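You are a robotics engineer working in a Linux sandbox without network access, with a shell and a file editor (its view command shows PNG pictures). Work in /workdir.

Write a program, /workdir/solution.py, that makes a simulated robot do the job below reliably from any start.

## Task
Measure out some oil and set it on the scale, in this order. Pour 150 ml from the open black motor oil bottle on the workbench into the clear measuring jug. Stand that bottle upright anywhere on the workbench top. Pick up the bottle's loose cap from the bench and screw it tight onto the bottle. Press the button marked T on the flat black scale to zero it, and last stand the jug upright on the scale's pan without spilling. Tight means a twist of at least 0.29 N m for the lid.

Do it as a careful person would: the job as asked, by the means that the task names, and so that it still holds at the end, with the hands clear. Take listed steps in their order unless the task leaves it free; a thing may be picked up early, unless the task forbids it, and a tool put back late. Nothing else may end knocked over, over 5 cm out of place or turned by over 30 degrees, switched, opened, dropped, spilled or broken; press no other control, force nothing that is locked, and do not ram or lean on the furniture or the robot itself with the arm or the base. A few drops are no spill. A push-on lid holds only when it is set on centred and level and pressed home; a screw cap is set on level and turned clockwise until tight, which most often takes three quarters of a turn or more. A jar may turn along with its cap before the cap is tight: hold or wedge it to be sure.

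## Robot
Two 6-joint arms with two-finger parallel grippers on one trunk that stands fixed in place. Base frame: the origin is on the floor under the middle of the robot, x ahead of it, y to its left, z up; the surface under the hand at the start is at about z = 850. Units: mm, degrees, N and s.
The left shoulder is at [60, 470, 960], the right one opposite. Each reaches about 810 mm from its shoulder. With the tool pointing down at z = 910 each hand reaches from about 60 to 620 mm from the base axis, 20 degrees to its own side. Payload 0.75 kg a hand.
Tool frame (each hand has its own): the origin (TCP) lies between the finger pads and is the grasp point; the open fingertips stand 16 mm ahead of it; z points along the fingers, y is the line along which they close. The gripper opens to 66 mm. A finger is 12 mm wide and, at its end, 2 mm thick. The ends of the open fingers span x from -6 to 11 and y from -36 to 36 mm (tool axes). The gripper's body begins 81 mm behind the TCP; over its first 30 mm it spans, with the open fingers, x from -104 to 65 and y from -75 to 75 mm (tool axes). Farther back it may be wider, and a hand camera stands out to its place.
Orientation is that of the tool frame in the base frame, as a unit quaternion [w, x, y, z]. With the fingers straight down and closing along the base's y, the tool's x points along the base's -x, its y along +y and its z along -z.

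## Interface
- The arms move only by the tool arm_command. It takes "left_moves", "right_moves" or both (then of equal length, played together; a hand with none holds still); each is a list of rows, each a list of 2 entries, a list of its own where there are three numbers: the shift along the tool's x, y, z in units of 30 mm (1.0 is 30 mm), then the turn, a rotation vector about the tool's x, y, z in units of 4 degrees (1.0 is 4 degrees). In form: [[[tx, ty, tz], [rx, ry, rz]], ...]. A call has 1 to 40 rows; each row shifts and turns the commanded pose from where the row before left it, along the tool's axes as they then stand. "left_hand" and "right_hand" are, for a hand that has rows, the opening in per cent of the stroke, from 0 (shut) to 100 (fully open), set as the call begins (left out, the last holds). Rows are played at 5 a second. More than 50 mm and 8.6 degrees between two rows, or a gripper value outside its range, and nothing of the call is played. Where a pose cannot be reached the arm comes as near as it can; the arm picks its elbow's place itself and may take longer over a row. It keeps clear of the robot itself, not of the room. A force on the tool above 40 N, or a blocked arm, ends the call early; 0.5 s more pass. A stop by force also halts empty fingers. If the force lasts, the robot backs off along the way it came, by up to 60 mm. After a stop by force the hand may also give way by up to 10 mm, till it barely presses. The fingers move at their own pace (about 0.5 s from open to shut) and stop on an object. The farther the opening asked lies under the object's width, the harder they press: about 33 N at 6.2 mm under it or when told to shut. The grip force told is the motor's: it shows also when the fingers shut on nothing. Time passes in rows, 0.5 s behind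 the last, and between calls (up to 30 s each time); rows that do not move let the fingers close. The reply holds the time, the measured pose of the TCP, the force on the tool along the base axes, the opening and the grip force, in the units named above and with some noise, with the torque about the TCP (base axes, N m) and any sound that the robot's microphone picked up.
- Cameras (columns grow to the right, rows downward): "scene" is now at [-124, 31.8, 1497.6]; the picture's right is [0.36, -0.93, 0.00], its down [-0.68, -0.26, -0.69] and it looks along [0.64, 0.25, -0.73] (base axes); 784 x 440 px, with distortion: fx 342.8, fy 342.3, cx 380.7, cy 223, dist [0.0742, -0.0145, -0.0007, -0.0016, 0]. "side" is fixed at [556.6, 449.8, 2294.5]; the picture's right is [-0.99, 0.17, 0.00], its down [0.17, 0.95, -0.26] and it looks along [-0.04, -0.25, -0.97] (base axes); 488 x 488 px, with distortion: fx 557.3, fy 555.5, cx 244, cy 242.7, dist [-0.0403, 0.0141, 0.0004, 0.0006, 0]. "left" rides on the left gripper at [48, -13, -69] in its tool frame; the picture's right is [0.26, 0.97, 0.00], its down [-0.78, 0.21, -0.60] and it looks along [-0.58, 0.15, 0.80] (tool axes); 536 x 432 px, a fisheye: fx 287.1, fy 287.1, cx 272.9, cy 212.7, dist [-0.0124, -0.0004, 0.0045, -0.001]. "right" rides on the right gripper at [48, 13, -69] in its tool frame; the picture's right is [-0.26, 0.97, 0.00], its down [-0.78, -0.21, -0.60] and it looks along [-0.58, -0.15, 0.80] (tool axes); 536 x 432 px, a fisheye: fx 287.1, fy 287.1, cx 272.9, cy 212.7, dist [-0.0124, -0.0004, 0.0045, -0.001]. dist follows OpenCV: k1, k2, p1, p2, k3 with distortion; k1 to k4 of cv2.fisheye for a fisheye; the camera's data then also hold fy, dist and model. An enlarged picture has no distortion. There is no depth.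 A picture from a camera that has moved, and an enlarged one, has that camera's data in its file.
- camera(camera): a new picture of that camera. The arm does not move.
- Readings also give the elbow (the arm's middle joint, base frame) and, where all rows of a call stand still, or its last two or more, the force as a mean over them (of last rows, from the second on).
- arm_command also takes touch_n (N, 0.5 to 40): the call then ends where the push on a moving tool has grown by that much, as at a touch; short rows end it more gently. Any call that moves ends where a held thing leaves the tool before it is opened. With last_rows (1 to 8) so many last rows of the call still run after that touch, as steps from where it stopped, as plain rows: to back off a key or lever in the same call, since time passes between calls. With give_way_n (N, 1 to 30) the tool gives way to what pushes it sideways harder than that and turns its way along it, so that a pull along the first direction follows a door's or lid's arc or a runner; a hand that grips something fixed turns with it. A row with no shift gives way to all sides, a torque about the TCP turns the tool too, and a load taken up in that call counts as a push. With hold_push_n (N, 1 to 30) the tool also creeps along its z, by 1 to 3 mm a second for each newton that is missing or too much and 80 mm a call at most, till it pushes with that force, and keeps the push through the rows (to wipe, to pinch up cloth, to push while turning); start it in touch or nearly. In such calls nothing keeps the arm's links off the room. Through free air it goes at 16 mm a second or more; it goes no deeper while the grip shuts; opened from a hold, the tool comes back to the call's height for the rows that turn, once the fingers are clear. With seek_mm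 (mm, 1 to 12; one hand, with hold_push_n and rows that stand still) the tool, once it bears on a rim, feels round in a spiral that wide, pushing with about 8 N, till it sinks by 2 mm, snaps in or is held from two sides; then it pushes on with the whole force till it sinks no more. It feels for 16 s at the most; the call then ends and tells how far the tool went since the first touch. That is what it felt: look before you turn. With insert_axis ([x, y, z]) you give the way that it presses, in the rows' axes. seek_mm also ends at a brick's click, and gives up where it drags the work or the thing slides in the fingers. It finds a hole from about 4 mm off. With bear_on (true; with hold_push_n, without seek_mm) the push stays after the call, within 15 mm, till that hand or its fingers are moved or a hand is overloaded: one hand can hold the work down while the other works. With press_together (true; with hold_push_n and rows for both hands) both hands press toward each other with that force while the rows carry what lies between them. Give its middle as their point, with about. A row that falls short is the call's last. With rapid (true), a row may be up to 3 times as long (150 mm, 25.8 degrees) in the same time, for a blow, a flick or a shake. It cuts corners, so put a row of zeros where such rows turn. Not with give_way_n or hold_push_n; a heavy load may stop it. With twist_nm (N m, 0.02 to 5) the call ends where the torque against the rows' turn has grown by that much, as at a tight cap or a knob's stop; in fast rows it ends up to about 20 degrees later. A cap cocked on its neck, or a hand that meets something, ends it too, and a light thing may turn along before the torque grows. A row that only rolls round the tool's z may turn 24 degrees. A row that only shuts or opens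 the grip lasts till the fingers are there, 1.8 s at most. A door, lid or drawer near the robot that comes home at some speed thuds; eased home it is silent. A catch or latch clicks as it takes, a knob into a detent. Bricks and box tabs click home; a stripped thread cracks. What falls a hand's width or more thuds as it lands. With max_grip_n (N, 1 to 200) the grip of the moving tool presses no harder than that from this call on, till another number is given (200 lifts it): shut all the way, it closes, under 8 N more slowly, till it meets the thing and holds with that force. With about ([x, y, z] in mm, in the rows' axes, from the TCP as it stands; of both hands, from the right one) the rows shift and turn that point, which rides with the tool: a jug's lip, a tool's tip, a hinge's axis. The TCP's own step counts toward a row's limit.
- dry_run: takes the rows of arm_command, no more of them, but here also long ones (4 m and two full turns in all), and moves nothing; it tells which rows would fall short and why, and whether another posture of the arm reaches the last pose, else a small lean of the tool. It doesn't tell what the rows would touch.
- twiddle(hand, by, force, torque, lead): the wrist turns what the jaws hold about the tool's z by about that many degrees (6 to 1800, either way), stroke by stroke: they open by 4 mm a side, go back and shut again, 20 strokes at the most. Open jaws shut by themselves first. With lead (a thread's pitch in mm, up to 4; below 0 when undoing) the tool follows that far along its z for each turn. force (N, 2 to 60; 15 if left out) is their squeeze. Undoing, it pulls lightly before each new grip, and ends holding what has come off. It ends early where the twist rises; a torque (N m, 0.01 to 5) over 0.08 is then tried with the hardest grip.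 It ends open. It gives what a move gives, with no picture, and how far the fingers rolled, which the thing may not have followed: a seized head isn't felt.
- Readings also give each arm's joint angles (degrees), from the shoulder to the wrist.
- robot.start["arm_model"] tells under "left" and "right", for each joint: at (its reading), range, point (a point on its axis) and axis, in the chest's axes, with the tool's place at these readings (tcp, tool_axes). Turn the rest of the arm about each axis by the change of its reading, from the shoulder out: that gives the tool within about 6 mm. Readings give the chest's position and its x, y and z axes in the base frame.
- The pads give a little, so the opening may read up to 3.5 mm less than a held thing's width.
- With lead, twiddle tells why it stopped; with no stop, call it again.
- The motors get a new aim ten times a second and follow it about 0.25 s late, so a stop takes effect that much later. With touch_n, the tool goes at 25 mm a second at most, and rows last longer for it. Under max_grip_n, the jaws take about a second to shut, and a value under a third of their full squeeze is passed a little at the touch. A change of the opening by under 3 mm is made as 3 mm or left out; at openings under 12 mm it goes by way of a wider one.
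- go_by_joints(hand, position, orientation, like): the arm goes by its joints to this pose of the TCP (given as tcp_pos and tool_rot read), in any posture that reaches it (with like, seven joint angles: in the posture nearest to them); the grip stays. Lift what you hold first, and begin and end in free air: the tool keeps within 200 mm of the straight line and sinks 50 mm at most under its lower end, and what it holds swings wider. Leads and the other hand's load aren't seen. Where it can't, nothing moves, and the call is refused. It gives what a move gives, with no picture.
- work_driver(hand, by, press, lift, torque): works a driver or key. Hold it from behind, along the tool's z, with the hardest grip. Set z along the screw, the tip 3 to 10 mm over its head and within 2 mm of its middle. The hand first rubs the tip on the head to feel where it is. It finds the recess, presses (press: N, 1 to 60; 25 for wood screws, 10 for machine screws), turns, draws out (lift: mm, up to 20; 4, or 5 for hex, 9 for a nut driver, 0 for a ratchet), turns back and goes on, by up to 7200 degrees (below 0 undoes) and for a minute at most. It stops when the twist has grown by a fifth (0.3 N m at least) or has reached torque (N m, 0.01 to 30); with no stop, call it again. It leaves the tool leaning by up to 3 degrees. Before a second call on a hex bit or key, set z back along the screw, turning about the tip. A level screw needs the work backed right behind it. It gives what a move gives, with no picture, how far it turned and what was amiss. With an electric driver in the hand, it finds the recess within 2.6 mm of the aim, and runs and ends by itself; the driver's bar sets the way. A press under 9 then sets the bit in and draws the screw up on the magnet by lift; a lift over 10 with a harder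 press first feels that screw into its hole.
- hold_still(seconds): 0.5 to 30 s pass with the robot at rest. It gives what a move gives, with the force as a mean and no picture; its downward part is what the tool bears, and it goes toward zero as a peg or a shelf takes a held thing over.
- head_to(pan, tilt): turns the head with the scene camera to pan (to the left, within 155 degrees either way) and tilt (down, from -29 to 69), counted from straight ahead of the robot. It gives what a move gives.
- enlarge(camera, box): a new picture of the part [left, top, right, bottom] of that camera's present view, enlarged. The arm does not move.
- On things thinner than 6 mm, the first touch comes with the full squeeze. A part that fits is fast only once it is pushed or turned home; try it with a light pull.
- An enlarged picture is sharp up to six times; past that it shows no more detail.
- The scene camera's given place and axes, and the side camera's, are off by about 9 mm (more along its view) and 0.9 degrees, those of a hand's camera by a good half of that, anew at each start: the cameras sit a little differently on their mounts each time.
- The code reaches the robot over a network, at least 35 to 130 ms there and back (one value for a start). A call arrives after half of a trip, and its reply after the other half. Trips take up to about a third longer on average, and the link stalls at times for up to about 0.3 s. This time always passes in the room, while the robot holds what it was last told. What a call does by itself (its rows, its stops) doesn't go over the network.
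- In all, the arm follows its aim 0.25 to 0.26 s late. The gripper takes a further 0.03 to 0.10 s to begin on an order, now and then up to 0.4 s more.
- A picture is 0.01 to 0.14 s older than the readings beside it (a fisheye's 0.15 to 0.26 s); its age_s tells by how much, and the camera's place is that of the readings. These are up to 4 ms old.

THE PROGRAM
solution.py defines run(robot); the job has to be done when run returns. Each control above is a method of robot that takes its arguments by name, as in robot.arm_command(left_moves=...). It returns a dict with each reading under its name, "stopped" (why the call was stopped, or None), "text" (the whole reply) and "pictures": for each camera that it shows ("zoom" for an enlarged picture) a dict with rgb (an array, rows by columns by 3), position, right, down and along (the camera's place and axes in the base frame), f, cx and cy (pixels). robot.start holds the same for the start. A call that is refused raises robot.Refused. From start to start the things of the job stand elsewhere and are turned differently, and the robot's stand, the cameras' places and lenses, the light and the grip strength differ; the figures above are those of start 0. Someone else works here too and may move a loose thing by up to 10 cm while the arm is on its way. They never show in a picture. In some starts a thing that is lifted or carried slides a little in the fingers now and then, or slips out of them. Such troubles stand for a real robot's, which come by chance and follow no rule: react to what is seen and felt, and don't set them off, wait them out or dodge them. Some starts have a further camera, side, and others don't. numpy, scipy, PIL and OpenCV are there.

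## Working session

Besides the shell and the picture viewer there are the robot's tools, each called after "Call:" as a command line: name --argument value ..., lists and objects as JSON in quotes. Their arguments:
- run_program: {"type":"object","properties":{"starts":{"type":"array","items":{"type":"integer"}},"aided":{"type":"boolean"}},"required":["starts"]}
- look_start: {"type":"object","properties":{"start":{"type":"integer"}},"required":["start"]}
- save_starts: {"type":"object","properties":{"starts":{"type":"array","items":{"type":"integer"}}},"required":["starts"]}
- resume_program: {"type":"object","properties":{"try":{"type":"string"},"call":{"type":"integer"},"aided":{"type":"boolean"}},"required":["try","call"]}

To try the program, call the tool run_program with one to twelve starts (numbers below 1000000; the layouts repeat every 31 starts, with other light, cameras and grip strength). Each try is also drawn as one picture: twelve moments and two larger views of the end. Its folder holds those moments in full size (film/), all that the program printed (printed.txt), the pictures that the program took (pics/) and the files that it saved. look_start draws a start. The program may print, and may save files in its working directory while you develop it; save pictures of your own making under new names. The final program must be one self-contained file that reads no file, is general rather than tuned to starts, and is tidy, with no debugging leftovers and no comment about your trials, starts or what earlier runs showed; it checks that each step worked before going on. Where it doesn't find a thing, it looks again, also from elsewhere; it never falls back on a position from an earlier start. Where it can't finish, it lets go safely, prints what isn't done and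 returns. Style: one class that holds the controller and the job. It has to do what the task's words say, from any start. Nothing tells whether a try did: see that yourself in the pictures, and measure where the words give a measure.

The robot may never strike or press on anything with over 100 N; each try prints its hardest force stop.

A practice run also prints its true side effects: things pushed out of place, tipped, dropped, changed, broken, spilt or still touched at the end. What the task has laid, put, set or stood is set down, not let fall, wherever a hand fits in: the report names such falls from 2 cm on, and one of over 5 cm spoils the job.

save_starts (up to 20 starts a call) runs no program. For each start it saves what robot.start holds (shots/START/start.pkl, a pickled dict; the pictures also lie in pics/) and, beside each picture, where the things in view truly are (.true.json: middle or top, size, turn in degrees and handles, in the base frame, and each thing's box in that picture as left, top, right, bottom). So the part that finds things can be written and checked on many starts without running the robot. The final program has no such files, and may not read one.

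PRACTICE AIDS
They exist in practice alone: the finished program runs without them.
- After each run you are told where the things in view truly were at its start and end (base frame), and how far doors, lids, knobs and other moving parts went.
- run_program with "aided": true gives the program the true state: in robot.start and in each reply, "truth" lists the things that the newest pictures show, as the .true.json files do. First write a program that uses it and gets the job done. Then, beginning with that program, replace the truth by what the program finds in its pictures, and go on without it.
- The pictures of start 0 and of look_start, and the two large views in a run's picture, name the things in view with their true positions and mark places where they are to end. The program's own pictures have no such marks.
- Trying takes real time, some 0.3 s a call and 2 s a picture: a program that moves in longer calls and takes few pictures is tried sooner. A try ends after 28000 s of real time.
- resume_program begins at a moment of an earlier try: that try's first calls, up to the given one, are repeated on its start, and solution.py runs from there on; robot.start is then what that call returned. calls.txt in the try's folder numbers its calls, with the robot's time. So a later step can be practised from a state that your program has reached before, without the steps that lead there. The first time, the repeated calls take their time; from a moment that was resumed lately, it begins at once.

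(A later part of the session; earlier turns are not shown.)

View /workdir/view/a.png

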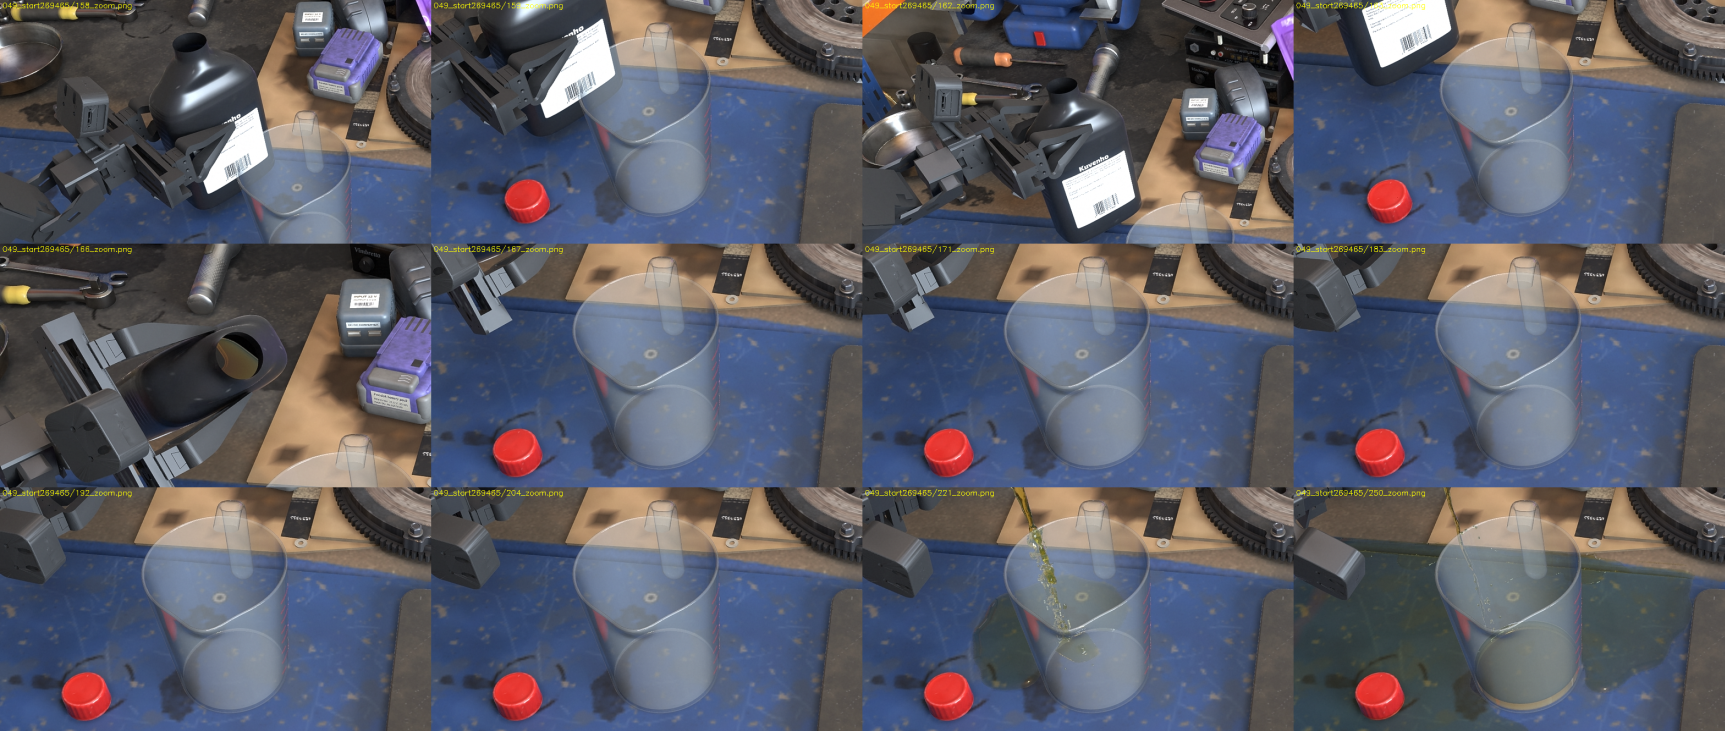

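```bash
cd /workdir && cat src/57_plan.py src/60_handling.py; cat dev/e19.py; cat dev/b.sh
```

```text
    # ------------------------------------------------------------ thinking moves through

    @contextlib.contextmanager
    def supposing(self, **places):
        """Think for a while as if things stood in other places."""
        present, self.things = self.things, {**self.things, **places}
        try:
            yield
        finally:
            self.things = present

    def follow(self, hand, poses, joints):
        """The joint angles along straight moves through poses, or None where they break off."""
        arm, path = self.arms[hand], [joints]
        here = arm_chain(arm, joints)[2:]
        for pose in poses:
            distance, angle = gap(here, pose)
            count = int(max(distance / 25, angle / 8)) + 1
            for i in range(1, count + 1):
                joints = arm_joints(arm, blend(here, pose, i / count), path[-1])
                if joints is None or np.abs(joints - path[-1]).max() > 45:
                    return None
                path.append(joints)
            here = pose

    def ease(self, hand, path):
        """How well joint angles keep from their ends and from a straight wrist; 1 is enough."""
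        if path is None:
            return -9.0
        low, high = self.arms[hand]["range"].T
        return float(min((path - low).min() / 10, (high - path).min() / 10,
                         (np.abs(path[:, 4]).min() - 8) / 10, (160 - path[:, 2].max()) / 10,
                         (path[:, 2].min() - 15) / 15))

    def swept(self, hand, path, tool_points):
        """Points of the forearm and of what rides on the tool, along joint angles."""
        parts = []
        for joints in path:
            elbow, wrist, *tool = arm_chain(self.arms[hand], joints)
            side = unit(np.cross(wrist - elbow, UP))
            under = unit(np.cross(wrist - elbow, side))
            parts += [placed(tool, tool_points)]
            parts += [np.linspace(elbow, wrist, 16) + 38 * v for v in (side, -side, under, -under)]
        return np.concatenate(parts)

    def rate(self, hand, path, tool_points, ignore=()):
        """Rate a path by its joints and its distance from things; 1 is enough."""
        ease = self.ease(hand, path)
        if ease < 0.5:
            return ease
        return min(ease, self.room(self.swept(hand, path, tool_points), ignore) / 15)

    def rate_sight(self, path):
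        """Rate how well the pouring arm keeps out of the head's view of the oil; 1 is enough."""
        eye = self.overview["p"]
        oil = meet_level(eye, self.things["jug"][0] + 15 * UP - eye, BENCH_Z)
        hidden = meet_level(eye, self.swept("left", path, HAND_WITH_BOTTLE) - eye, BENCH_Z)
        return (np.linalg.norm(hidden - oil, axis=1).min() - 55) / 15

    def pour_ways(self):
        """The ways to tip the bottle over the jug, rated and with the best first."""
        rated = []
        for lift in (0, 55, 125):
            for heading in (-40, -25, -55, -10, -70):
                way = self.things["jug"][0], heading, lift
                poses = [compose(pour_pose(way, tilt), SIDE_GRASP) for tilt in (0, 30, 55, 80, 110)]
                joints = arm_joints(self.arms["left"], poses[0])
                if joints is not None and joints[4] < 0:
                    path = self.follow("left", poses, joints)
                    rating = self.rate("left", path, HAND_WITH_BOTTLE, ["bottle"])
                    if rating > 0:
                        rated.append((min(rating, self.rate_sight(path[len(path) // 2:])), way))
        return sorted(rated, key=lambda entry: -min(entry[0], 1.0))

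    def choose_way(self, ways, joints):
        """The best of the ways for a bottle that is held at these joint angles, with its rating."""
        best = -9.0, None
        for rating, way in ways:
            if min(rating, 1.0) > max(best[0], 0.3):
                start = compose(pour_pose(way, 0), SIDE_GRASP)
                place, axes = arm_chain(self.arms["left"], joints)[2:]
                path = self.follow("left", [(at_height(place, start[0][2]), axes), start], joints)
                rating = min(rating, self.rate("left", path, HAND_WITH_BOTTLE, ["bottle"]))
                if rating > best[0] and path is not None and path[-1, 4] < 0:
                    best = rating, way
        return best

    def rate_side_grasp(self, bottle, ways):
        """Rate taking a bottle that stands like this from the side and pouring from it."""
        grasp = compose(bottle, SIDE_GRASP)
        joints = arm_joints(self.arms["left"], raised(grasp, 170))
        if joints is None or abs(joints[3]) > 50 or joints[4] > 0:
            return -9.0
        down = self.follow("left", [grasp, raised(grasp, 40)], joints)
        rating = self.rate("left", down, OPEN_HAND, ["bottle"])
        return rating if rating < 0.5 else min(rating, self.choose_way(ways, down[-1])[0])

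    def rate_place(self, bottle):
        """Rate a place for the bottle by the room that it leaves and by the reach to its mouth."""
        points = placed(bottle, thing_points("bottle"))
        reach = np.linalg.norm((bottle[0] - self.arms["left"]["shoulder"])[:2])
        rating = min(self.room(points, ["bottle", "bench"]) / 25, (490 - reach) / 20,
                     (points[:, 0].min() - self.strip[0]) / 10)
        if "cap" not in self.things:
            return rating
        from_cap = np.linalg.norm((points - self.things["cap"][0])[:, :2], axis=1).min()
        return min(rating, from_cap / 70)

    def rate_hold(self, bottle):
        """Rate a place for capping, where the right hand has to hold the bottle from the side."""
        rating = self.rate_place(bottle)
        grasp = compose(bottle, HOLD_GRASP)
        joints = arm_joints(self.arms["right"], raised(grasp, 135))
        if joints is None or rating < 0.5:
            return min(rating, 0.0)
        path = self.follow("right", [grasp], joints)
        return min(rating, self.rate("right", path, OPEN_HAND, ["bottle"]))

    def bottle_places(self):
        """Poses of the bottle that point at the left shoulder, rated and with the best first."""
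        shoulder = self.arms["left"]["shoulder"]
        poses = [standing(shoulder + level(angle) * reach, angle + askew)
                 for askew in (0, -12, 12) for reach in (440, 420, 460, 400)
                 for angle in range(-70, 25, 3)]
        return sorted([(min(self.rate_place(pose), 1.5), pose) for pose in poses],
                      key=lambda entry: -round(entry[0], 1))

    def place_for_pouring(self, ways):
        """A pose from which the bottle can be poured and in which its cap can be set on."""
        for pose in either_way(self.things["bottle"]):
            if min(self.rate_place(pose), self.rate_side_grasp(pose, ways)) >= 0.8:
                return pose
        best = 0.4, None
        for rating, pose in self.bottle_places():
            if min(rating, 0.95) > best[0]:
                best = max(best, (min(rating, self.rate_side_grasp(pose, ways)), pose),
                           key=lambda entry: entry[0])
        return best[1]

    def place_clear_of(self, name):
        """A pose of the bottle in which its cap can be set on, well away from another thing."""
        poses = [pose for pose in [self.things["bottle"]] if self.rate_place(pose) >= 0.4]
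        poses += [pose for rating, pose in self.bottle_places() if rating >= 0.7]
        return max(poses, key=lambda pose: min(gap(pose, self.things[name])[0], 220), default=None)

    def place_for_tightening(self):
        """A pose of the bottle that both hands reach and that leaves the jug its way to the pan."""
        left, right = (self.arms[hand]["shoulder"] for hand in HANDS)
        spots = [left + level(angle) * reach for reach in (440, 455, 468, 415, 390, 365)
                 for angle in range(-66, -24, 2)]
        poses = [standing(spot, bearing(spot - right) + askew)
                 for askew in (0, 15, -15, 30, -30, 45) for spot in spots]
        rated = [(self.rate_hold(pose) + 0.7, pose) for pose in either_way(self.things["bottle"])]
        rated += [(min(self.rate_hold(pose), 1.3), pose) for pose in poses]
        for rating, pose in sorted(rated, key=lambda entry: -round(entry[0], 1))[:6]:
            with self.supposing(bottle=pose):
                if self.rate_hold(pose) >= 0.65 and self.jug_choice(self.pan()) is not None:
                    return pose
        return None

    def pan(self):
        return placed(self.things["scale"], PAN)

    def radial(self, hand, pose):
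        """The heading from a shoulder to a standing thing, in that thing's axes."""
        return bearing(pose[0] - self.arms[hand]["shoulder"]) - heading_of(pose)

    def way_down(self, hand, pose, ignore=(), tool_points=OPEN_HAND):
        """The best way down to a pose from above all things: rating, top pose and end joints."""
        arm, best = self.arms[hand], (-9.0, None, None)
        inward = unit(at_height(arm["shoulder"] - pose[0], 0))
        for back in (0, 40, 80, 120, 170):
            top = at_height(pose[0] + back * inward, max(SAFE_Z, pose[0][2])), pose[1]
            joints = arm_joints(arm, top)
            path = None if joints is None else self.follow(hand, [pose], joints)
            rating = self.rate(hand, path, tool_points, ignore)
            if rating > best[0] + 0.1:
                best = rating, top, path[-1]
            if rating >= 1.2:
                break
        return best

    def rate_grasp(self, name, hand, grasp, stops):
        """Rate coming down on a thing, taking it through these poses and leaving it at the last."""
        poses = [compose(pose, grasp) for pose in
                 (raised(stops[0], HOVER), *stops, raised(stops[-1], HOVER))]
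        joints = arm_joints(self.arms[hand], poses[0])
        path = None if joints is None else self.follow(hand, poses[1:], joints)
        rating = self.rate(hand, path, OPEN_HAND, [name, "bench", "scale"])
        if rating < 0.6:
            return rating
        return min(rating, (path[:, 2].min() - 8) / 36, self.way_down(hand, poses[0], [name])[0])

    def choose_grasp(self, name, options):
        """The first good one, or else the best, of options made of a hand, a grasp and a goal."""
        @functools.cache
        def route(x, y, z, heading):
            goal = standing([x, y], heading, z)
            return [goal] if name == "cap" else [start, *self.carry_path(name, goal), goal]

        start, best = self.things[name], (0.6, None)
        for hand, grasp, goal in options:
            rating = self.rate_grasp(name, hand, grasp, [start])
            if goal is not None and rating > best[0]:
                stops = route(*goal[0], heading_of(goal))
                rating = min(rating, self.rate_grasp(name, hand, grasp, stops))
            best = max(best, (rating, (hand, grasp, goal)), key=lambda entry: entry[0])
            if best[0] >= 1.2:
                break
        return best[1]

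    def carry_path(self, name, goal):
        """Poses that take a standing thing to a goal as low as the things between them allow."""
        start, best = self.things[name], (-np.inf, None)
        across = np.cross(UP, unit(goal[0] - start[0] + 1e-6))
        for lift, aside in itertools.product((LIFT, 46, 80, 125, 170), (0, 50, -50, 100, -100)):
            middle = blend(start, goal, 0.5)
            top = max(start[0][2], goal[0][2]) + lift
            poses = [(at_height(place, top), axes) for place, axes in
                     (start, (middle[0] + aside * across, middle[1]), goal)]
            stops = [blend(a, b, share) for a, b in zip(poses, poses[1:])
                     for share in np.linspace(0, 1, 8)]
            rooms = [self.room(placed(pose, thing_points(name)), [name, "bench"]) for pose in stops]
            spare = min(rooms) - min(18.0, rooms[0] - 2, rooms[-1] - 2)
            best = max(best, (spare, poses), key=lambda entry: entry[0])
            if spare >= 0:
                break
        return best[1]

    def free_spots(self, name, radius):
        """Places on the blue strip with this much room round them, the nearest to a thing first."""
        spots = level_grid((self.strip[0] + 35, self.strip[1] - 40), (-560, 650), BENCH_Z, 30.0)
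        spots = [spot for spot in spots.reshape(-1, 3)
                 if self.room(spot + UP * np.c_[[15, 80, 140]], [name, "bench"]) > radius]
        return sorted(spots, key=lambda spot: np.linalg.norm(spot - self.things[name][0]))

    # ------------------------------------------------------------ taking and setting down

    def come_down(self, hand, pose, ignore=()):
        """Swing over a pose, high above the things, and go down to it."""
        rating, top, _ = self.way_down(hand, pose, ignore)
        if rating < 0.3:
            raise RuntimeError(f"the {hand} hand has no free way down")
        self.swing(hand, top)
        self.go(hand, pose, within=3.0)

    def rise(self, hand):
        """Go straight up as far as the arm can, and on to a height above all things."""
        pose, joints = self.pose(hand), self.joints(hand)
        least = min(0.6, self.ease(hand, joints[None]) - 0.1)
        for clear in np.arange(SAFE_Z - pose[0][2], 10, -15):
            if self.ease(hand, self.follow(hand, [raised(pose, clear)], joints)) > least:
                self.move(hand, raised(pose, min(clear, 25)), speed=40.0)
                self.move(hand, raised(pose, clear), speed=80.0)
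                break
        top = self.way_down(hand, self.pose(hand))[1]
        if top is not None and self.pose(hand)[0][2] < SAFE_Z - 15:
            self.move(hand, top)

    def descend(self, hand, goal, heights):
        """Come down on a pose in corrected stretches; the soft arm stays back where it is met."""
        def short_of(stop):
            off = self.pose(hand)[0] - stop[0]
            return max(np.linalg.norm(off[:2]), off[2], -off[2] / 2.5)

        for height in heights:
            stop = raised(goal, height)
            for within in (3.5 if height else 1.5, 6, 6, 6):
                self.move(hand, stop, speed=40.0)
                if short_of(stop) < within:
                    break
            else:
                raise RuntimeError(f"something is in the {hand} hand's way")

    def shut_on(self, name, hand, widths=None):
        """Shut the fingers on a thing, and check that they stop at its width."""
        least, most = widths or GRIPS[name][1]
        if not least < self.grip(hand, 0, 6) < most:
            raise RuntimeError(f"the fingers did not close on the {name} as they should")

    def take(self, name, hand, grasp):
        """Grip a standing thing from above, after a look at it from close by."""
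        self.grip(hand, GRIPS[name][0], 1)
        self.come_down(hand, raised(compose(self.things[name], grasp), HOVER), [name])
        at = compose(self.look_down_at(name, hand), grasp)
        self.go(hand, raised(at, 35), speed=50.0, within=1.5)
        self.descend(hand, at, (23, 11, 0))
        self.shut_on(name, hand)
        self.held[hand] = name, relative(self.pose(hand), self.things[name])

    def held_pose(self, hand):
        return compose(self.pose(hand), self.held[hand][1])

    def holding_at(self, hand, pose):
        """The tool's pose that gives the held thing this pose."""
        return compose(pose, inverse(self.held[hand][1]))

    def check_held(self, hand):
        """See from the head how the held thing has slid or swivelled; returns how far it slid."""
        (name, lie), tool = self.held[hand], self.pose(hand)
        cam = self.zoom_on(name, self.held_pose(hand), 14)
        edges = self.models[name]["edges"] @ lie[1].T
        edges[:, 0] += lie[0]
        down = unit(-UP @ tool[1] * [1, 0, 1])
        guesses = [nudged(tool, np.r_[drop * down, 0, swivel, 0])
                   for swivel in (0, 7, -7, 15, -15, 26, -26) for drop in range(0, 41, 8)]
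        for count in (6, len(guesses)):
            pose, fit = fit_outline(cam, dict(THINGS[name], edges=edges), guesses[:count],
                                    [4, 1.5, 4, 1.5, 3, 1.5])
            if fit > 1.45:
                break
        if fit < 0.95:
            return 0.0
        self.held[hand] = name, relative(tool, compose(pose, lie))
        return gap(tool, pose)[0]

    def lift(self, hand):
        """Lift the thing just gripped clear of where it stands; returns how far it slid."""
        name, slid = self.held[hand][0], 0.0
        for _ in range(3):
            self.go(hand, self.holding_at(hand, raised(self.things[name], LIFT)), speed=40.0,
                    within=4.0)
            slid += self.check_held(hand)
            if self.held_pose(hand)[0][2] > self.things[name][0][2] + LIFT - 10:
                return slid
        raise RuntimeError(f"the {name} did not come up with the hand")

    def pick_up(self, name, hand, take):
        """Take a thing and lift it; if it slides in the fingers, stand it again for a new grip."""
        for tries_left in (2, 1, 0):
            take()
            if name == "cap" or self.lift(hand) < 11 or not tries_left:
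                return
            self.set_down(hand, self.things[name])
            self.rise(hand)

    def set_down(self, hand, goal):
        """Lower the held thing, which hangs over its goal, till the arm stays back, and let go."""
        name = self.held[hand][0]
        if name != "cap":
            self.check_held(hand)
        for aim in (8, 8, -4, -8, -12, -16, -20):
            self.move(hand, self.holding_at(hand, raised(goal, aim)), speed=25 if aim > 0 else 12)
            height = self.held_pose(hand)[0][2] - goal[0][2]
            if height > aim + (10 if aim > 0 else 3.5):
                break
        if height > 40:
            raise RuntimeError(f"the {name} could not be set down")
        self.things[name] = standing(self.held_pose(hand)[0], heading_of(goal), goal[0][2])
        self.let_go(hand)

    def let_go(self, hand):
        self.relax(hand)
        self.grip(hand, 30 if self.state[hand + "_opening"] < 10 else 66)
        self.held.pop(hand, None)

    def carry(self, hand, goal):
        """Take the held thing upright to just over its goal: the cap over the top, others low."""
        name = self.held[hand][0]
        if name == "cap":
            self.rise(hand)
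            self.come_down(hand, self.holding_at(hand, raised(goal, 20)), [name])
        else:
            self.go(hand, *[self.holding_at(hand, pose) for pose in self.carry_path(name, goal)],
                    speed=70.0, spin=20.0, within=6.0)

    def put_back(self, hand):
        """Stand the held thing where it was taken from, or near there if that place is taken."""
        name = self.held[hand][0]
        self.refresh(*[other for other in self.things if other != name])
        home = self.things[name]
        if self.room(placed(home, thing_points(name)), [name, "bench"]) < 3:
            home = standing(next(iter(self.free_spots(name, 75)), home[0]), heading_of(home))
        if name == "cap":
            self.carry(hand, home)
        else:
            self.check_held(hand)
            height = max(self.held_pose(hand)[0][2] - home[0][2], LIFT)
            self.go(hand, *[self.holding_at(hand, raised(home, z)) for z in (height, LIFT)],
                    speed=70.0, spin=20.0, within=6.0)
        self.set_down(hand, home)

    def shift(self, name, choice):
        """Take a standing thing to another place with the chosen hand and grasp."""
        if choice is None:
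            raise RuntimeError(f"the {name} is out of reach")
        hand, grasp, goal = choice
        self.pick_up(name, hand, lambda: self.take(name, hand, grasp))
        others = [other for other in self.things if other != name]
        self.expect_in_place(*others)
        self.carry(hand, goal)
        self.expect_in_place(*[other for other in others if gap(self.things[other], goal)[0] < 150])
        self.set_down(hand, goal)
        self.rise(hand)
        self.park(hand)
        self.find(name)

    def bottle_options(self, goal):
        """Hands, grips on the neck and goals for standing the bottle either way round at a goal."""
        bottle = self.things["bottle"]
        goals = sorted(either_way(goal), key=lambda end: gap(bottle, end)[1])
        return [(hand, grasp, end) for hand in HANDS
                for grasp in neck_grasps(self.radial(hand, bottle)) for end in goals]

    def jug_choice(self, place):
        """A hand, a pinch and a goal for taking the jug to a place, or None."""
        jug, options = self.things["jug"], []
        for more, hand in itertools.product((0, 40, -40), HANDS):
            swing = self.radial(hand, (place, jug[1])) - self.radial(hand, jug)
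            goal = standing(place, heading_of(jug) + swing + more, place[2])
            if self.room(placed(goal, thing_points("jug")), ["jug", "bench", "scale"]) > 15:
                options += [(hand, grasp, goal) for grasp in rim_grasps(self.radial(hand, jug))]
        options.sort(key=lambda entry: -round(tilt_of(entry[1])))
        return self.choose_grasp("jug", options)

    def cap_choice(self):
        """How the left hand can take the cap from straight above, or None."""
        grasps = cap_grasps(self.radial("left", self.things["cap"]))
        return self.choose_grasp("cap", itertools.product(["left"], grasps, [None]))

    def cap_options(self):
        """Hands, grips and goals that take the cap to where it can be had from straight above."""
        def handy(goal):
            with self.supposing(cap=goal):
                return self.cap_choice() is not None

        goals = filter(handy, map(standing, self.free_spots("cap", 60)))
        for goal in itertools.islice(goals, 12):
            for hand in HANDS:
                for grasp in cap_grasps(self.radial(hand, self.things["cap"]), (30, 45, 0)):
                    yield hand, grasp, goal

    def rearrangements(self):
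        """Other poses of the bottle and the jug that the hands can bring about, simplest first."""
        for bottle in filter(None, (self.things["bottle"], self.place_clear_of("jug"))):
            yield bottle, self.things["jug"]
            for aside, inset in itertools.product((170, -170, 440, 520), (92, 110, 190)):
                place = [self.strip[1] - inset, self.things["scale"][0][1] + aside, BENCH_Z]
                with self.supposing(bottle=bottle):
                    choice = self.jug_choice(np.array(place))
                if choice is not None:
                    yield bottle, choice[2]

    def make_way_for(self, plan):
        """Give a plan's result, after moving the bottle or the jug if it has none as they stand."""
        result = plan()
        if result is not None:
            return result
        for bottle, jug in itertools.islice(self.rearrangements(), 1, None):
            with self.supposing(bottle=bottle, jug=jug):
                helps = plan() is not None
            if helps:
                self.put_bottle_at(bottle)
                if gap(jug, self.things["jug"])[0] > 15:
                    self.shift("jug", self.jug_choice(jug[0]))
                return plan()
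        return None

    def put_bottle_at(self, place):
        """Shift the bottle to a place unless it is there, and count its ends as they are there."""
        if place is None:
            raise RuntimeError("there is no free place to work with the bottle")
        if gap(self.things["bottle"], place)[0] > 0:
            self.shift("bottle", self.choose_grasp("bottle", self.bottle_options(place)))
        self.things["bottle"] = min(either_way(self.things["bottle"]),
                                    key=lambda pose: gap(pose, place)[1])
def run(robot): harness(robot, lambda d: d.work())
#!/bin/bash
# build a dev program: all of src without its run(), the harness and the named parts
cd /workdir; (cat src/*.py | python3 -c "import sys; s=sys.stdin.read(); print(s[:s.rindex('def run(robot)')])"; cat dev/harness.py dev/full.py "$@") > solution.py; python3 -m py_compile solution.py && echo built
```

```bash
cd /workdir && cat src/50_control.py src/90_job.py
```

```text
class OilJob:
    """The robot's controller and the job."""

    def __init__(self, robot):
        self.robot = robot
        self.state = dict(robot.start)
        self.arms = {hand: arm_of(robot.start, hand) for hand in HANDS}
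        self.errors = {hand: np.zeros(17) for hand in HANDS}
        self.loads = {hand: np.zeros(6) for hand in HANDS}
        self.head_error = np.zeros(6)
        self.matched = []
        self.overview = self.tiles = self.grid = self.chart = self.chart_error = None
        self.strip, self.fixtures, self.things, self.models = None, [], {}, dict(THINGS)
        self.held = {}
        self.empty_jug, self.oil_ml, self.poured = None, 0.0, False

    # ------------------------------------------------------------ readings and moves

    def call(self, name, **arguments):
        reply = getattr(self.robot, name)(**arguments)
        self.state.update(reply)
        return reply

    def joints(self, hand):
        return np.array(self.state[hand + "_joint angles"], float)[JOINTS]

    def read_pose(self, hand):
        w, x, y, z = self.state[hand + "_tool_rot"]
        return (np.array(self.state[hand + "_tcp_pos"], float),
                Rotation.from_quat([x, y, z, w]).as_matrix())

    def pose(self, hand):
        """Where the tool truly is."""
        return corrected(self.arms[hand], self.joints(hand), self.errors[hand],
                         self.read_pose(hand))

    def torques(self, hand):
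        return joint_torques(self.arms[hand], self.joints(hand),
                             self.state[hand + "_contact_force"], self.state[hand + "_moment"])

    def aim(self, hand, pose, like):
        """The joint readings at which the tool truly has this pose, or nearly, at full stretch."""
        arm, errors = self.arms[hand], self.errors[hand]
        place, axes = relative(arm_foot(arm, errors), pose)
        reach = place - axes[:, 2] * arm["tool"] - arm["shoulder"]
        beyond = np.clip(np.linalg.norm(reach) + 8 - arm["upper"] - arm["fore"], 0, 25)
        joints = arm_joints(arm, (place - beyond * unit(reach), axes), like)
        if joints is None:
            raise RuntimeError(f"a pose is out of the {hand} arm's reach")
        return joints - errors[:6]

    def joint_path(self, hand, poses, speed, spin):
        """Joint readings, a row apart, from here through true poses at mm and degrees a second."""
        here = self.pose(hand)
        path = [self.aim(hand, here, self.joints(hand))]
        for pose in poses:
            distance, angle = gap(here, pose)
            count = int(max(1, np.ceil(5 * distance / speed), np.ceil(5 * angle / spin)))
            for i in range(1, count + 1):
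                path.append(self.aim(hand, blend(here, pose, i / count), path[-1]))
            here = pose

    def rows_for(self, hand, commands):
        """The rows that lead from the first of these commanded joint angles through the others."""
        rows, poses = [], [arm_chain(self.arms[hand], joints)[2:] for joints in commands]
        for before, after in zip(poses, poses[1:]):
            distance, angle = gap(before, after)
            stops = [blend(before, after, share)
                     for share in np.linspace(0, 1, int(max(distance / 48, angle / 8.3)) + 2)]
            rows += [[(shift / 30).tolist(), (turn_vector(axes) / 4).tolist()]
                     for shift, axes in map(relative, stops, stops[1:])]
        return rows

    def note_sliding(self, hand, travel):
        """Learn what the joints bear apart from friction, from those that have just slid."""
        friction = joint_friction(self.arms[hand], self.joints(hand))
        self.loads[hand] = np.where(np.abs(travel) > 0.8, self.torques(hand)
                                    + np.sign(travel) * friction, self.loads[hand])

    def play(self, hand, rows, **options):
        """Play rows; returns why they were stopped, or None."""
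        for first in range(0, len(rows), 40):
            reply = self.call("arm_command", **{hand + "_moves": rows[first:first + 40]}, **options)
            if hand in self.held and ("left the tool" in (reply["stopped"] or "") or
                                      reply[hand + "_opening"] < GRIPS[self.held[hand][0]][1][0]):
                raise RuntimeError(f"the {self.held.pop(hand)[0]} slipped from the hand")
            if reply["stopped"]:
                return reply["stopped"]
        return None

    def lead(self, hand, path, push):
        """Play a joint path, leading each joint by its friction and by a downward push."""
        arm, torque, travel = self.arms[hand], self.torques(hand), np.zeros(6)
        friction = joint_friction(arm, path[0])
        load = np.clip(self.loads[hand], torque - friction, torque + friction)
        commands = [path[0] - GIVE * torque]
        for joints, step in zip(path[1:], np.diff(path, axis=0)):
            friction = joint_friction(arm, joints)
            torque = np.clip(torque - 20 * friction * step, load - friction, load + friction)
            travel = np.where(travel * step > 0, travel + step, step)
            commands.append(joints - GIVE * torque)
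        commands -= np.outer(np.linspace(0, push, len(path)),
                             GIVE * joint_torques(arm, path[-1], UP, 0 * UP))
        stopped = self.play(hand, self.rows_for(hand, commands))
        self.note_sliding(hand, travel * (np.abs(self.joints(hand) - path[-1]) < 0.6))
        return stopped

    def move(self, hand, *poses, speed=120.0, spin=30.0, push=0.0):
        """Move through true poses; returns why that was stopped, or None.

        In an arm that is nearly straight, friction alone can read as too much force. So there the
        move goes on after a stop, as long as it makes headway.
        """
        path, stalls = self.joint_path(hand, poses, speed, spin), 0
        while (stopped := self.lead(hand, path, push)) and self.joints(hand)[2] < 56:
            passed = int(np.abs(path[:-1] - self.joints(hand)).max(1).argmin())
            stalls = 0 if passed else stalls + 1
            if stalls > 2:
                break
            path = np.vstack([self.joints(hand), path[passed + 1:]])
        return stopped

    def roll(self, hand, angle, step, **options):
        """Turn the wrist's last joint alone, by up to this many degrees a row."""
        count = int(np.ceil(abs(angle) / step))
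        return self.play(hand, [[[0.0, 0.0, 0.0], [0.0, 0.0, angle / count / 4]]
                                for _ in range(count)], **options)

    def relax(self, hand):
        """Stop pressing on what the hand touches, and stay there."""
        self.play(hand, self.rows_for(hand, self.joints(hand) - GIVE * np.linspace(
            self.torques(hand), self.loads[hand], 4)))

    def settle(self, hand, pose, within):
        """Take up what the joints' friction has left of a move."""
        for _ in range(5):
            distance, angle = gap(self.pose(hand), pose)
            if (distance < within and angle < 0.5 * within) or self.move(hand, pose, speed=40.0):
                return

    def go(self, hand, *poses, within=2.5, **pace):
        """Move through free air and come to rest at the last pose."""
        stopped = self.move(hand, *poses, **pace)
        if stopped:
            raise RuntimeError(f"the {hand} arm was stopped on its way: {stopped}")
        self.settle(hand, poses[-1], within)

    def set_joints(self, hand, joints, splits=3):
        """Go to these joint readings, by way of higher postures between if that is refused."""
        arm, before = self.arms[hand], self.joints(hand)
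        position, axes = arm_chain(arm, joints)[2:]
        x, y, z, w = Rotation.from_matrix(axes).as_quat().tolist()
        try:
            reply = self.call("go_by_joints", hand=hand, position=position.tolist(),
                              orientation=[w, x, y, z], like=np.insert(joints, 2, 0.0).tolist())
        except self.robot.Refused:
            if not splits:
                raise
            halfway = (before + joints) / 2
            halfway[1] = min(before[1], joints[1])
            while arm_chain(arm, halfway)[2][2] < SAFE_Z + 25 and halfway[1] > -45:
                halfway[1] -= 2
            for stop in (halfway, joints):
                self.set_joints(hand, stop, splits - 1)
            return
        if reply["stopped"]:
            raise RuntimeError(f"the {hand} arm was stopped on its way: {reply['stopped']}")
        self.note_sliding(hand, self.joints(hand) - before)

    def swing(self, hand, pose):
        """Go to a pose by the joints, high over the bench, into the unflipped wrist posture."""
        self.set_joints(hand, self.aim(hand, pose, None))

    def grip(self, hand, opening, rows=4, **options):
        """Set the opening in mm; returns the opening that the fingers got to."""
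        self.play(hand, [STILL] * rows, **{hand + "_hand": min(100.0, opening / 0.66)}, **options)
        return self.state[hand + "_opening"]

    def polar_pose(self, hand, outward, radius, z, heading=0.0, lean=0.0, roll=0.0):
        """A pose given from the shoulder; angles count toward the arm's own side."""
        shoulder = self.arms[hand]["shoulder"]
        side = np.sign(shoulder[1])
        return (at_height(shoulder + level(side * outward) * radius, z),
                tool_axes(side * (outward + heading), lean, side * roll))

    def park(self, hand):
        self.swing(hand, self.polar_pose(hand, 35, 260, BENCH_Z + 350))

    # ------------------------------------------------------------ pictures

    def look(self):
        """A new overview from the head camera."""
        self.overview = camera_of(self.call("camera", camera="scene")["pictures"]["scene"])
        return shifted(self.overview, self.head_error)

    def enlarge_raw(self, pixel, half):
        rows, columns = self.overview["rgb"].shape[:2]
        wide = half * columns / rows
        u, v = np.clip(pixel[0], wide, columns - wide), np.clip(pixel[1], half, rows - half)
        box = [int(round(x)) for x in (u - wide, v - half, u + wide, v + half)]
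        return camera_of(self.call("enlarge", camera="scene", box=box)["pictures"]["zoom"])

    def enlarge(self, points, margin=10):
        """An enlarged picture from the head camera that holds these points."""
        uv = project(shifted(self.overview, self.head_error), np.reshape(points, (-1, 3)))
        low, high = uv.min(0), uv.max(0)
        rows, columns = self.overview["rgb"].shape[:2]
        half = max((high - low) * [rows / columns, 1]) / 2 + margin
        half = np.clip(half, rows / 12, rows / 2)
        return shifted(self.enlarge_raw((low + high) / 2, half), self.head_error)

    def hand_picture(self, hand):
        self.call("hold_still", seconds=0.5)
        return camera_of(self.call("camera", camera=hand)["pictures"][hand])

    def hand_view(self, hand, raw):
        return hand_camera(self.arms[hand], self.joints(hand), self.errors[hand], raw)

    # ------------------------------------------------------------ calibration

    def chart_bench(self):
        """Photograph the blue strip of the bench and keep the pattern of its paint."""
        coarse = level_grid((150, 800), (-700, 800), BENCH_Z, 5.0)
        image, seen = drape([self.look()], coarse)
        blue = blueness(blur(image, 1.0))
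        paint = (blue > 0.4 * np.percentile(blue[seen], 90)) & seen
        paint = cv2.morphologyEx(paint.astype(np.uint8), cv2.MORPH_OPEN, disc(13))
        if paint.sum() < 2000:
            raise RuntimeError("the workbench is not in view")
        middle = np.median(coarse[paint > 0][:, 0])
        self.tiles = [self.enlarge_raw(project(self.overview, [middle, y, BENCH_Z]), 66)
                      for y in (330, 100, -130, -360, -590, 560)]
        self.grid = level_grid((middle - 220, middle + 220), (-720, 720), BENCH_Z)
        self.draw_chart()

    def draw_chart(self):
        tiles = [shifted(tile, self.head_error) for tile in self.tiles]
        self.chart = paint_pattern(*drape(tiles, self.grid))[0]
        self.chart_error = self.head_error.copy()

    def match_picture(self, hand, raw):
        """Match a hand picture to the bench's chart and keep the matches for the calibration."""
        cam = self.hand_view(hand, raw)
        near = np.abs(self.grid[0, :, 1] - cam["p"][1]) < 520
        found = register(cam, self.grid[:, near], np.ascontiguousarray(self.chart[:, near]))
        if found is None:
            return False
        sights, targets = found
        head = shifted(self.overview, self.chart_error)
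        self.matched.append({"hand": hand, "joints": self.joints(hand), "cam": raw,
                             "sights": sights, "head": unit(targets - head["p"]) @ head["R"],
                             "weights": match_weights(cam, sights, targets)})
        return True

    def match_misfit(self, match, head_error, errors):
        head = shifted(self.overview, head_error)
        cam = hand_camera(self.arms[match["hand"]], match["joints"], errors, match["cam"])
        targets = meet_level(head["p"], match["head"] @ head["R"].T, BENCH_Z)
        return match["weights"] @ bench_misfit(cam, match["sights"], targets)

    def solve_calibration(self):
        """Fit the head camera's, the joints' and the mounts' errors to all matches."""
        arm_spread = [0.8, 0.8, 0.8, 2.5, 2, 2.5, 4, 4, 3, 0.3, 0.3, 5, 5, 6, 0.4, 0.4, 0.4]
        spread = np.r_[9, 9, 9, 0.7, 0.7, 0.7, arm_spread, arm_spread]
        place = {"left": np.s_[6:23], "right": np.s_[23:40]}

        def parts(x):
            return [self.match_misfit(m, x[:6], x[place[m["hand"]]]) for m in self.matched]

        x = np.r_[self.head_error, self.errors["left"], self.errors["right"]]
        while self.matched:
            x = least_squares(lambda x: np.concatenate(parts(x) + [x / spread]), x,
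                              x_scale=spread, max_nfev=12).x
            badness = [np.sqrt(np.mean(part ** 2)) for part in parts(x)]
            if max(badness) < 2.0:
                break
            del self.matched[int(np.argmax(badness))]
        self.head_error = x[:6]
        self.errors = {hand: x[place[hand]] for hand in HANDS}

    def calibrate(self):
        """Let both hand cameras see the bench from several postures, high above the things."""
        self.call("head_to", pan=6.0, tilt=47.0)
        for hand in HANDS:
            self.park(hand)
        self.chart_bench()
        postures = [(-35, 350, 0, 0, 0), (-35, 370, 0, 0, 85), (-30, 400, 0, 0, -85),
                    (-50, 470, -10, 25, 0), (-25, 330, -55, 35, 0), (-35, 520, 0, 80, 150),
                    (-5, 400, 0, 10, 140), (-45, 430, 35, 35, -120), (-15, 450, -35, 70, -140)]
        for hand in HANDS:
            for outward, radius, heading, lean, roll in postures:
                z = BENCH_Z + 290 + 0.7 * lean
                self.swing(hand, self.polar_pose(hand, outward, radius, z, heading, lean, roll))
                self.match_picture(hand, self.hand_picture(hand))
            self.park(hand)
        self.solve_calibration()
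        for hand in HANDS:
            if sum(match["hand"] == hand for match in self.matched) < 4:
                raise RuntimeError(f"the {hand} hand camera could not be matched to the bench")
        self.draw_chart()

    # ------------------------------------------------------------ the job

    def prepare(self):
        self.calibrate()
        self.survey_bench()

    def clear_hand(self, hand):
        """Set down what a hand holds, and take the hand out of the work."""
        if hand in self.held:
            try:
                self.put_back(hand)
            except (RuntimeError, self.robot.Refused):
                if hand in self.held:
                    drop = self.held_pose(hand)[0][2] - BENCH_Z + 3
                    self.move(hand, raised(self.pose(hand), -drop), speed=25.0)
        self.let_go(hand)
        self.rise(hand)
        self.park(hand)

    def attempt(self, step, tries=8):
        """Do a step; after a mishap clear the hands, look again and begin the step anew."""
        for _ in range(tries):
            try:
                step()
                return True
            except Exception as mishap:
                print(f"Mishap: {mishap}.")
            for hand in HANDS:
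                try:
                    self.clear_hand(hand)
                except Exception as mishap:
                    print(f"Mishap: {mishap}.")
        return False

    def work(self):
        steps = [(self.prepare, "find the bench"), (self.pour_oil, "pour the oil"),
                 (self.stand_bottle, "stand the bottle"), (self.tighten_cap, "screw the cap on"),
                 (self.zero_scale, "zero the scale"), (self.weigh_jug, "stand the jug on the pan")]
        for number, (step, _) in enumerate(steps):
            if not self.attempt(step):
                print("Not done: " + ", ".join(words for _, words in steps[number:]) + ".")
                return
        print("The job is done.")


def run(robot):
    OilJob(robot).work()
```

```bash
cd /workdir && cat dev/harness.py dev/full.py; grep -n "def pour_pose" -A22 src/40_things.py; grep -n "SIDE_GRASP\b.*=\|^HAND_WITH_BOTTLE\|^LIP\|^MOUTH" -A2 src/*.py | head -30; cat runs/049_start269465/pics/166_zoom.json; P=runs/049_start269465/pics; python3 dev/mont.py view/a.png 2 1 $P/{162,166,215,221}_zoom.png
```

```text
import sys, pickle, time, traceback
np.set_printoptions(suppress=True, precision=1, linewidth=200)
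class Dev(OilJob):
    def __init__(s, robot, saved=None):
        s.log=[]; s.truth={}; s.n=0; s.tag=''
        if saved is None: OilJob.__init__(s, robot)
        else:
            s.__dict__.update(saved); s.robot=robot; s.state.update(robot.start); s.log=[]; s.n=0; s.__dict__.setdefault('models',dict(THINGS)); s.__dict__.setdefault('loads',{h:np.array([0,.7,.3,0,0,0]) for h in HANDS})
        s.see(robot.start)
    def see(s,r):
        for t in r.get('truth',[]) or []: s.truth[t['name']]=t
    def call(s, name, **kw):
        r=OilJob.call(s,name,**kw); s.n+=1; s.see(r)
        if r.get('pictures'): s.log.append((s.n,s.tag,{k:v for k,v in s.state.items() if k not in('pictures','truth','arm_model')},r['pictures'],dict(s.truth),s.head_error.copy(),dict(s.errors)))
        known=('time_s','left_','right_','chest','head pan','taken')
        ex=[l for l in r['text'].split('\n') if l and not l.startswith(known+('stops so far',)) and 'joints allow' not in l and 'of its own' not in l]
        hs=[h for h in HANDS if h+'_moves' in kw or kw.get('hand')==h]
        for h in hs:
            p,R=s.pose(h); o={k:v for k,v in kw.items() if k not in('left_moves','right_moves','position','orientation','like','hand')}
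            print(f"#{s.n} t={s.state['time_s']} {name} {h[0]} n={len(kw.get(h+'_moves',[]))} {o or ''} p={p} q={s.joints(h)} F={s.state[h+'_contact_force']} M={s.state[h+'_moment']} o={s.state[h+'_opening']} g={s.state[h+'_grasp_force']}")
        if ex or r.get('stopped'): print(f'#{s.n}   TEXT',ex,r.get('stopped'))
        return r
    def snapshot(s,name):
        pickle.dump({k:v for k,v in s.__dict__.items() if k not in('robot','log','models')},open(name+'.pkl','wb')); print('SNAP',name,'at call',s.n)
    def true(s,name,key='centre'): return np.array(s.truth[name][key],float)
    def tell(s,*names):
        s.look()
        for n in names: print('TRUTH',{k:v for k,v in s.truth[n].items() if k not in('size',)})
def harness(robot, body, saved=None):
    out=sys.stdout; sys.stdout=open('out.txt','w')
    d=Dev(robot, saved and pickle.load(open(saved,'rb')))
    try: body(d)
    except Exception: traceback.print_exc(file=sys.stdout); print('EXCEPTION',file=out)
    finally:
        pickle.dump(d.log,open('log.pkl','wb')); sys.stdout.flush(); sys.stdout=out
NAMES=('motor oil bottle','lid','measuring jug')
def attempt(s,step,tries=4):
    print('=== STEP',step.__name__,'t',s.state['time_s'],'real',round(time.time()-T0)); s.tag=step.__name__
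    ok=OilJob.attempt(s,step,tries)
    s.look(); print('=== END',step.__name__,ok,{n[:3]:(t.get('centre'),t.get('yaw'),t.get('tilt')) for n,t in s.truth.items() if n in NAMES or 'scale' in n})
    print('=== BELIEF',{n:(p[0].round(1).tolist(),round(heading_of(p))) for n,p in s.things.items()})
    if step.__name__=='weigh_jug' and 'scale' in s.things: s.tag='display'; s.enlarge(placed(s.things['scale'],np.array([[-86,0,18.]])))
    s.snapshot(step.__name__); sys.stdout.flush(); return ok
Dev.attempt=attempt
def logged(name,fmt):
    f=getattr(OilJob,name)
    def g(s,*a,**k):
        r=f(s,*a,**k); print('   >',name,fmt(s,a,r)); return r
    setattr(Dev,name,g)
logged('read_jug',lambda s,a,r:f"t={s.state['time_s']} tilt={tilt_of(s.held_pose('left')):.2f} V={s.oil_ml:.1f}")
logged('find',lambda s,a,r:f"{a[0]} {r[0]} {heading_of(r):.1f}")
logged('look_down_at',lambda s,a,r:f"{a[0]} {r[0]} {heading_of(r):.1f}")
logged('check_held',lambda s,a,r:f"{s.held[a[0]][0]} at {s.held_pose(a[0])[0]} tilt {tilt_of(s.held_pose(a[0])):.1f} tcp-in-thing {inverse(s.held[a[0]][1])[0]} slid {r:.0f} o={s.state[a[0]+'_opening']}")
logged('cap_on_neck',lambda s,a,r:f"{r}")
logged('turn_cap',lambda s,a,r:f"{r}")
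for nm in ('start_cap','ready_bottle','hold_bottle','put_bottle_at'): logged(nm,lambda s,a,r:(s.look(),'DONE',{n[:3]:(t.get('centre'),t.get('yaw'),t.get('tilt')) for n,t in s.truth.items() if n in NAMES})[1:])
logged('choose_way',lambda s,a,r:'') if False else None
T0=time.time()
_refit=refit
def refit(thing,cam,pose,*a):
    r=_refit(thing,cam,pose,*a); name=next((n for n in THINGS if THINGS[n] is thing),"capped"); print(f"   ~ refit {name} {'hand' if cam['fisheye'] else 'head'} fit={r[1]:.2f} moved={gap(r[0],pose)[0]:.1f},{gap(r[0],pose)[1]:.1f} at {r[0][0][:2]}"); return r
_fo=fit_outline
def fit_outline(cam,thing,guesses,spread,*a):
    r=_fo(cam,thing,guesses,spread,*a)
    if list(spread[:3]) not in([8,8,0],[3,3,0]): print(f"   ~ part {list(spread[:3])} n={len(guesses)} {r[0][0]} {r[1]:.2f}")
    elif list(spread[:3])==[3,3,0] and r[1]<1.3: print(f"   ~ readjug {r[1]:.2f}")
    return r
_print=print
def print(*a,**k):
    _print(*a,**k)
    if a and str(a[0]).startswith('Mishap') and not isinstance(sys.exception(),RuntimeError): traceback.print_exc(file=sys.stdout)
160:def pour_pose(way, tilt):
161-    """The bottle, rolled to its right by this tilt, on a way that takes its lip over the jug."""
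162-    jug, heading, lift = way
163-    axes = turn([0, 0, heading]) @ turn([tilt, 0, 0])
164-    heights = np.array([263, 261, 229, 188, 180]) + lift * np.array([1, 0.8, 0.45, 0.22, 0])
165-    lip = (jug + level(heading + 90) * np.interp(tilt, [0, 30, 55], [180, 102, 24])
166-           + UP * np.interp(tilt, [0, 30, 55, 80, 100], heights))
167-    return lip - axes @ [0, -MOUTH_RADIUS, MOUTH_Z], axes
168-
169-
170-SIDE_GRASP = np.array([-5.0, 0.0, 110.0]), tool_axes(0, 90)
171-HOLD_GRASP = np.array([-22.0, 0.0, 120.0]), tool_axes(0, 90)
172-HOLD_LOOK = np.array([-75.0, 0.0, 245.0]), HOLD_GRASP[1]
173-FINGERTIP = np.array([2.5, 0.0, 16.0])
174-SAFE_Z, HOVER, LIFT = BENCH_Z + 295, 52.0, 28.0
175-OPEN_HAND = hand_points(66)
176-HAND_WITH_BOTTLE = np.concatenate([OPEN_HAND, local(SIDE_GRASP, thing_points("bottle"))])
177-
178-
179-def neck_grasps(radial):
180-    """Grips on the bottle's neck, for an arm that comes along this heading in the bottle's axes."""
181-    return [(UP * (216 - 0.04 * lean), tool_axes(radial + aside, lean))
182-            for lean in (0, 15, 30, 45) for aside in (0, -30, 30, -60, 60)]
src/40_things.py:68:MOUTH_Z, MOUTH_RADIUS = 223.0, 16.6
src/40_things.py-69-JUG_HEIGHT, JUG_RADIUS = 145.0, 59.1
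src/40_things.py-70-PAN_Z = 18.0
--
src/40_things.py:88:MOUTH = dict(THINGS["bottle"], edges=mesh_edges(lathe(
src/40_things.py-89-    [(16.7, 205), (16.7, 210), (16.3, 210), (16.3, 199), (22, 197)])))
src/40_things.py-90-GRIPS = {"cap": (62, (33, 43)), "bottle": (66, (28, 43)), "jug": (38, (0.3, 12))}  # open, shut
--
src/40_things.py:170:SIDE_GRASP = np.array([-5.0, 0.0, 110.0]), tool_axes(0, 90)
src/40_things.py-171-HOLD_GRASP = np.array([-22.0, 0.0, 120.0]), tool_axes(0, 90)
src/40_things.py-172-HOLD_LOOK = np.array([-75.0, 0.0, 245.0]), HOLD_GRASP[1]
--
src/40_things.py:176:HAND_WITH_BOTTLE = np.concatenate([OPEN_HAND, local(SIDE_GRASP, thing_points("bottle"))])
src/40_things.py-177-
src/40_things.py-178-
{"position": [-119.0, 9.3, 1496.9], "right": [0.1045, -0.9945, 0.0], "down": [-0.7272, -0.0764, -0.6822], "along": [0.6784, 0.0713, -0.7312], "f": 1739.4, "cx": 966.3, "cy": 502.8, "age_s": 0.015}
```

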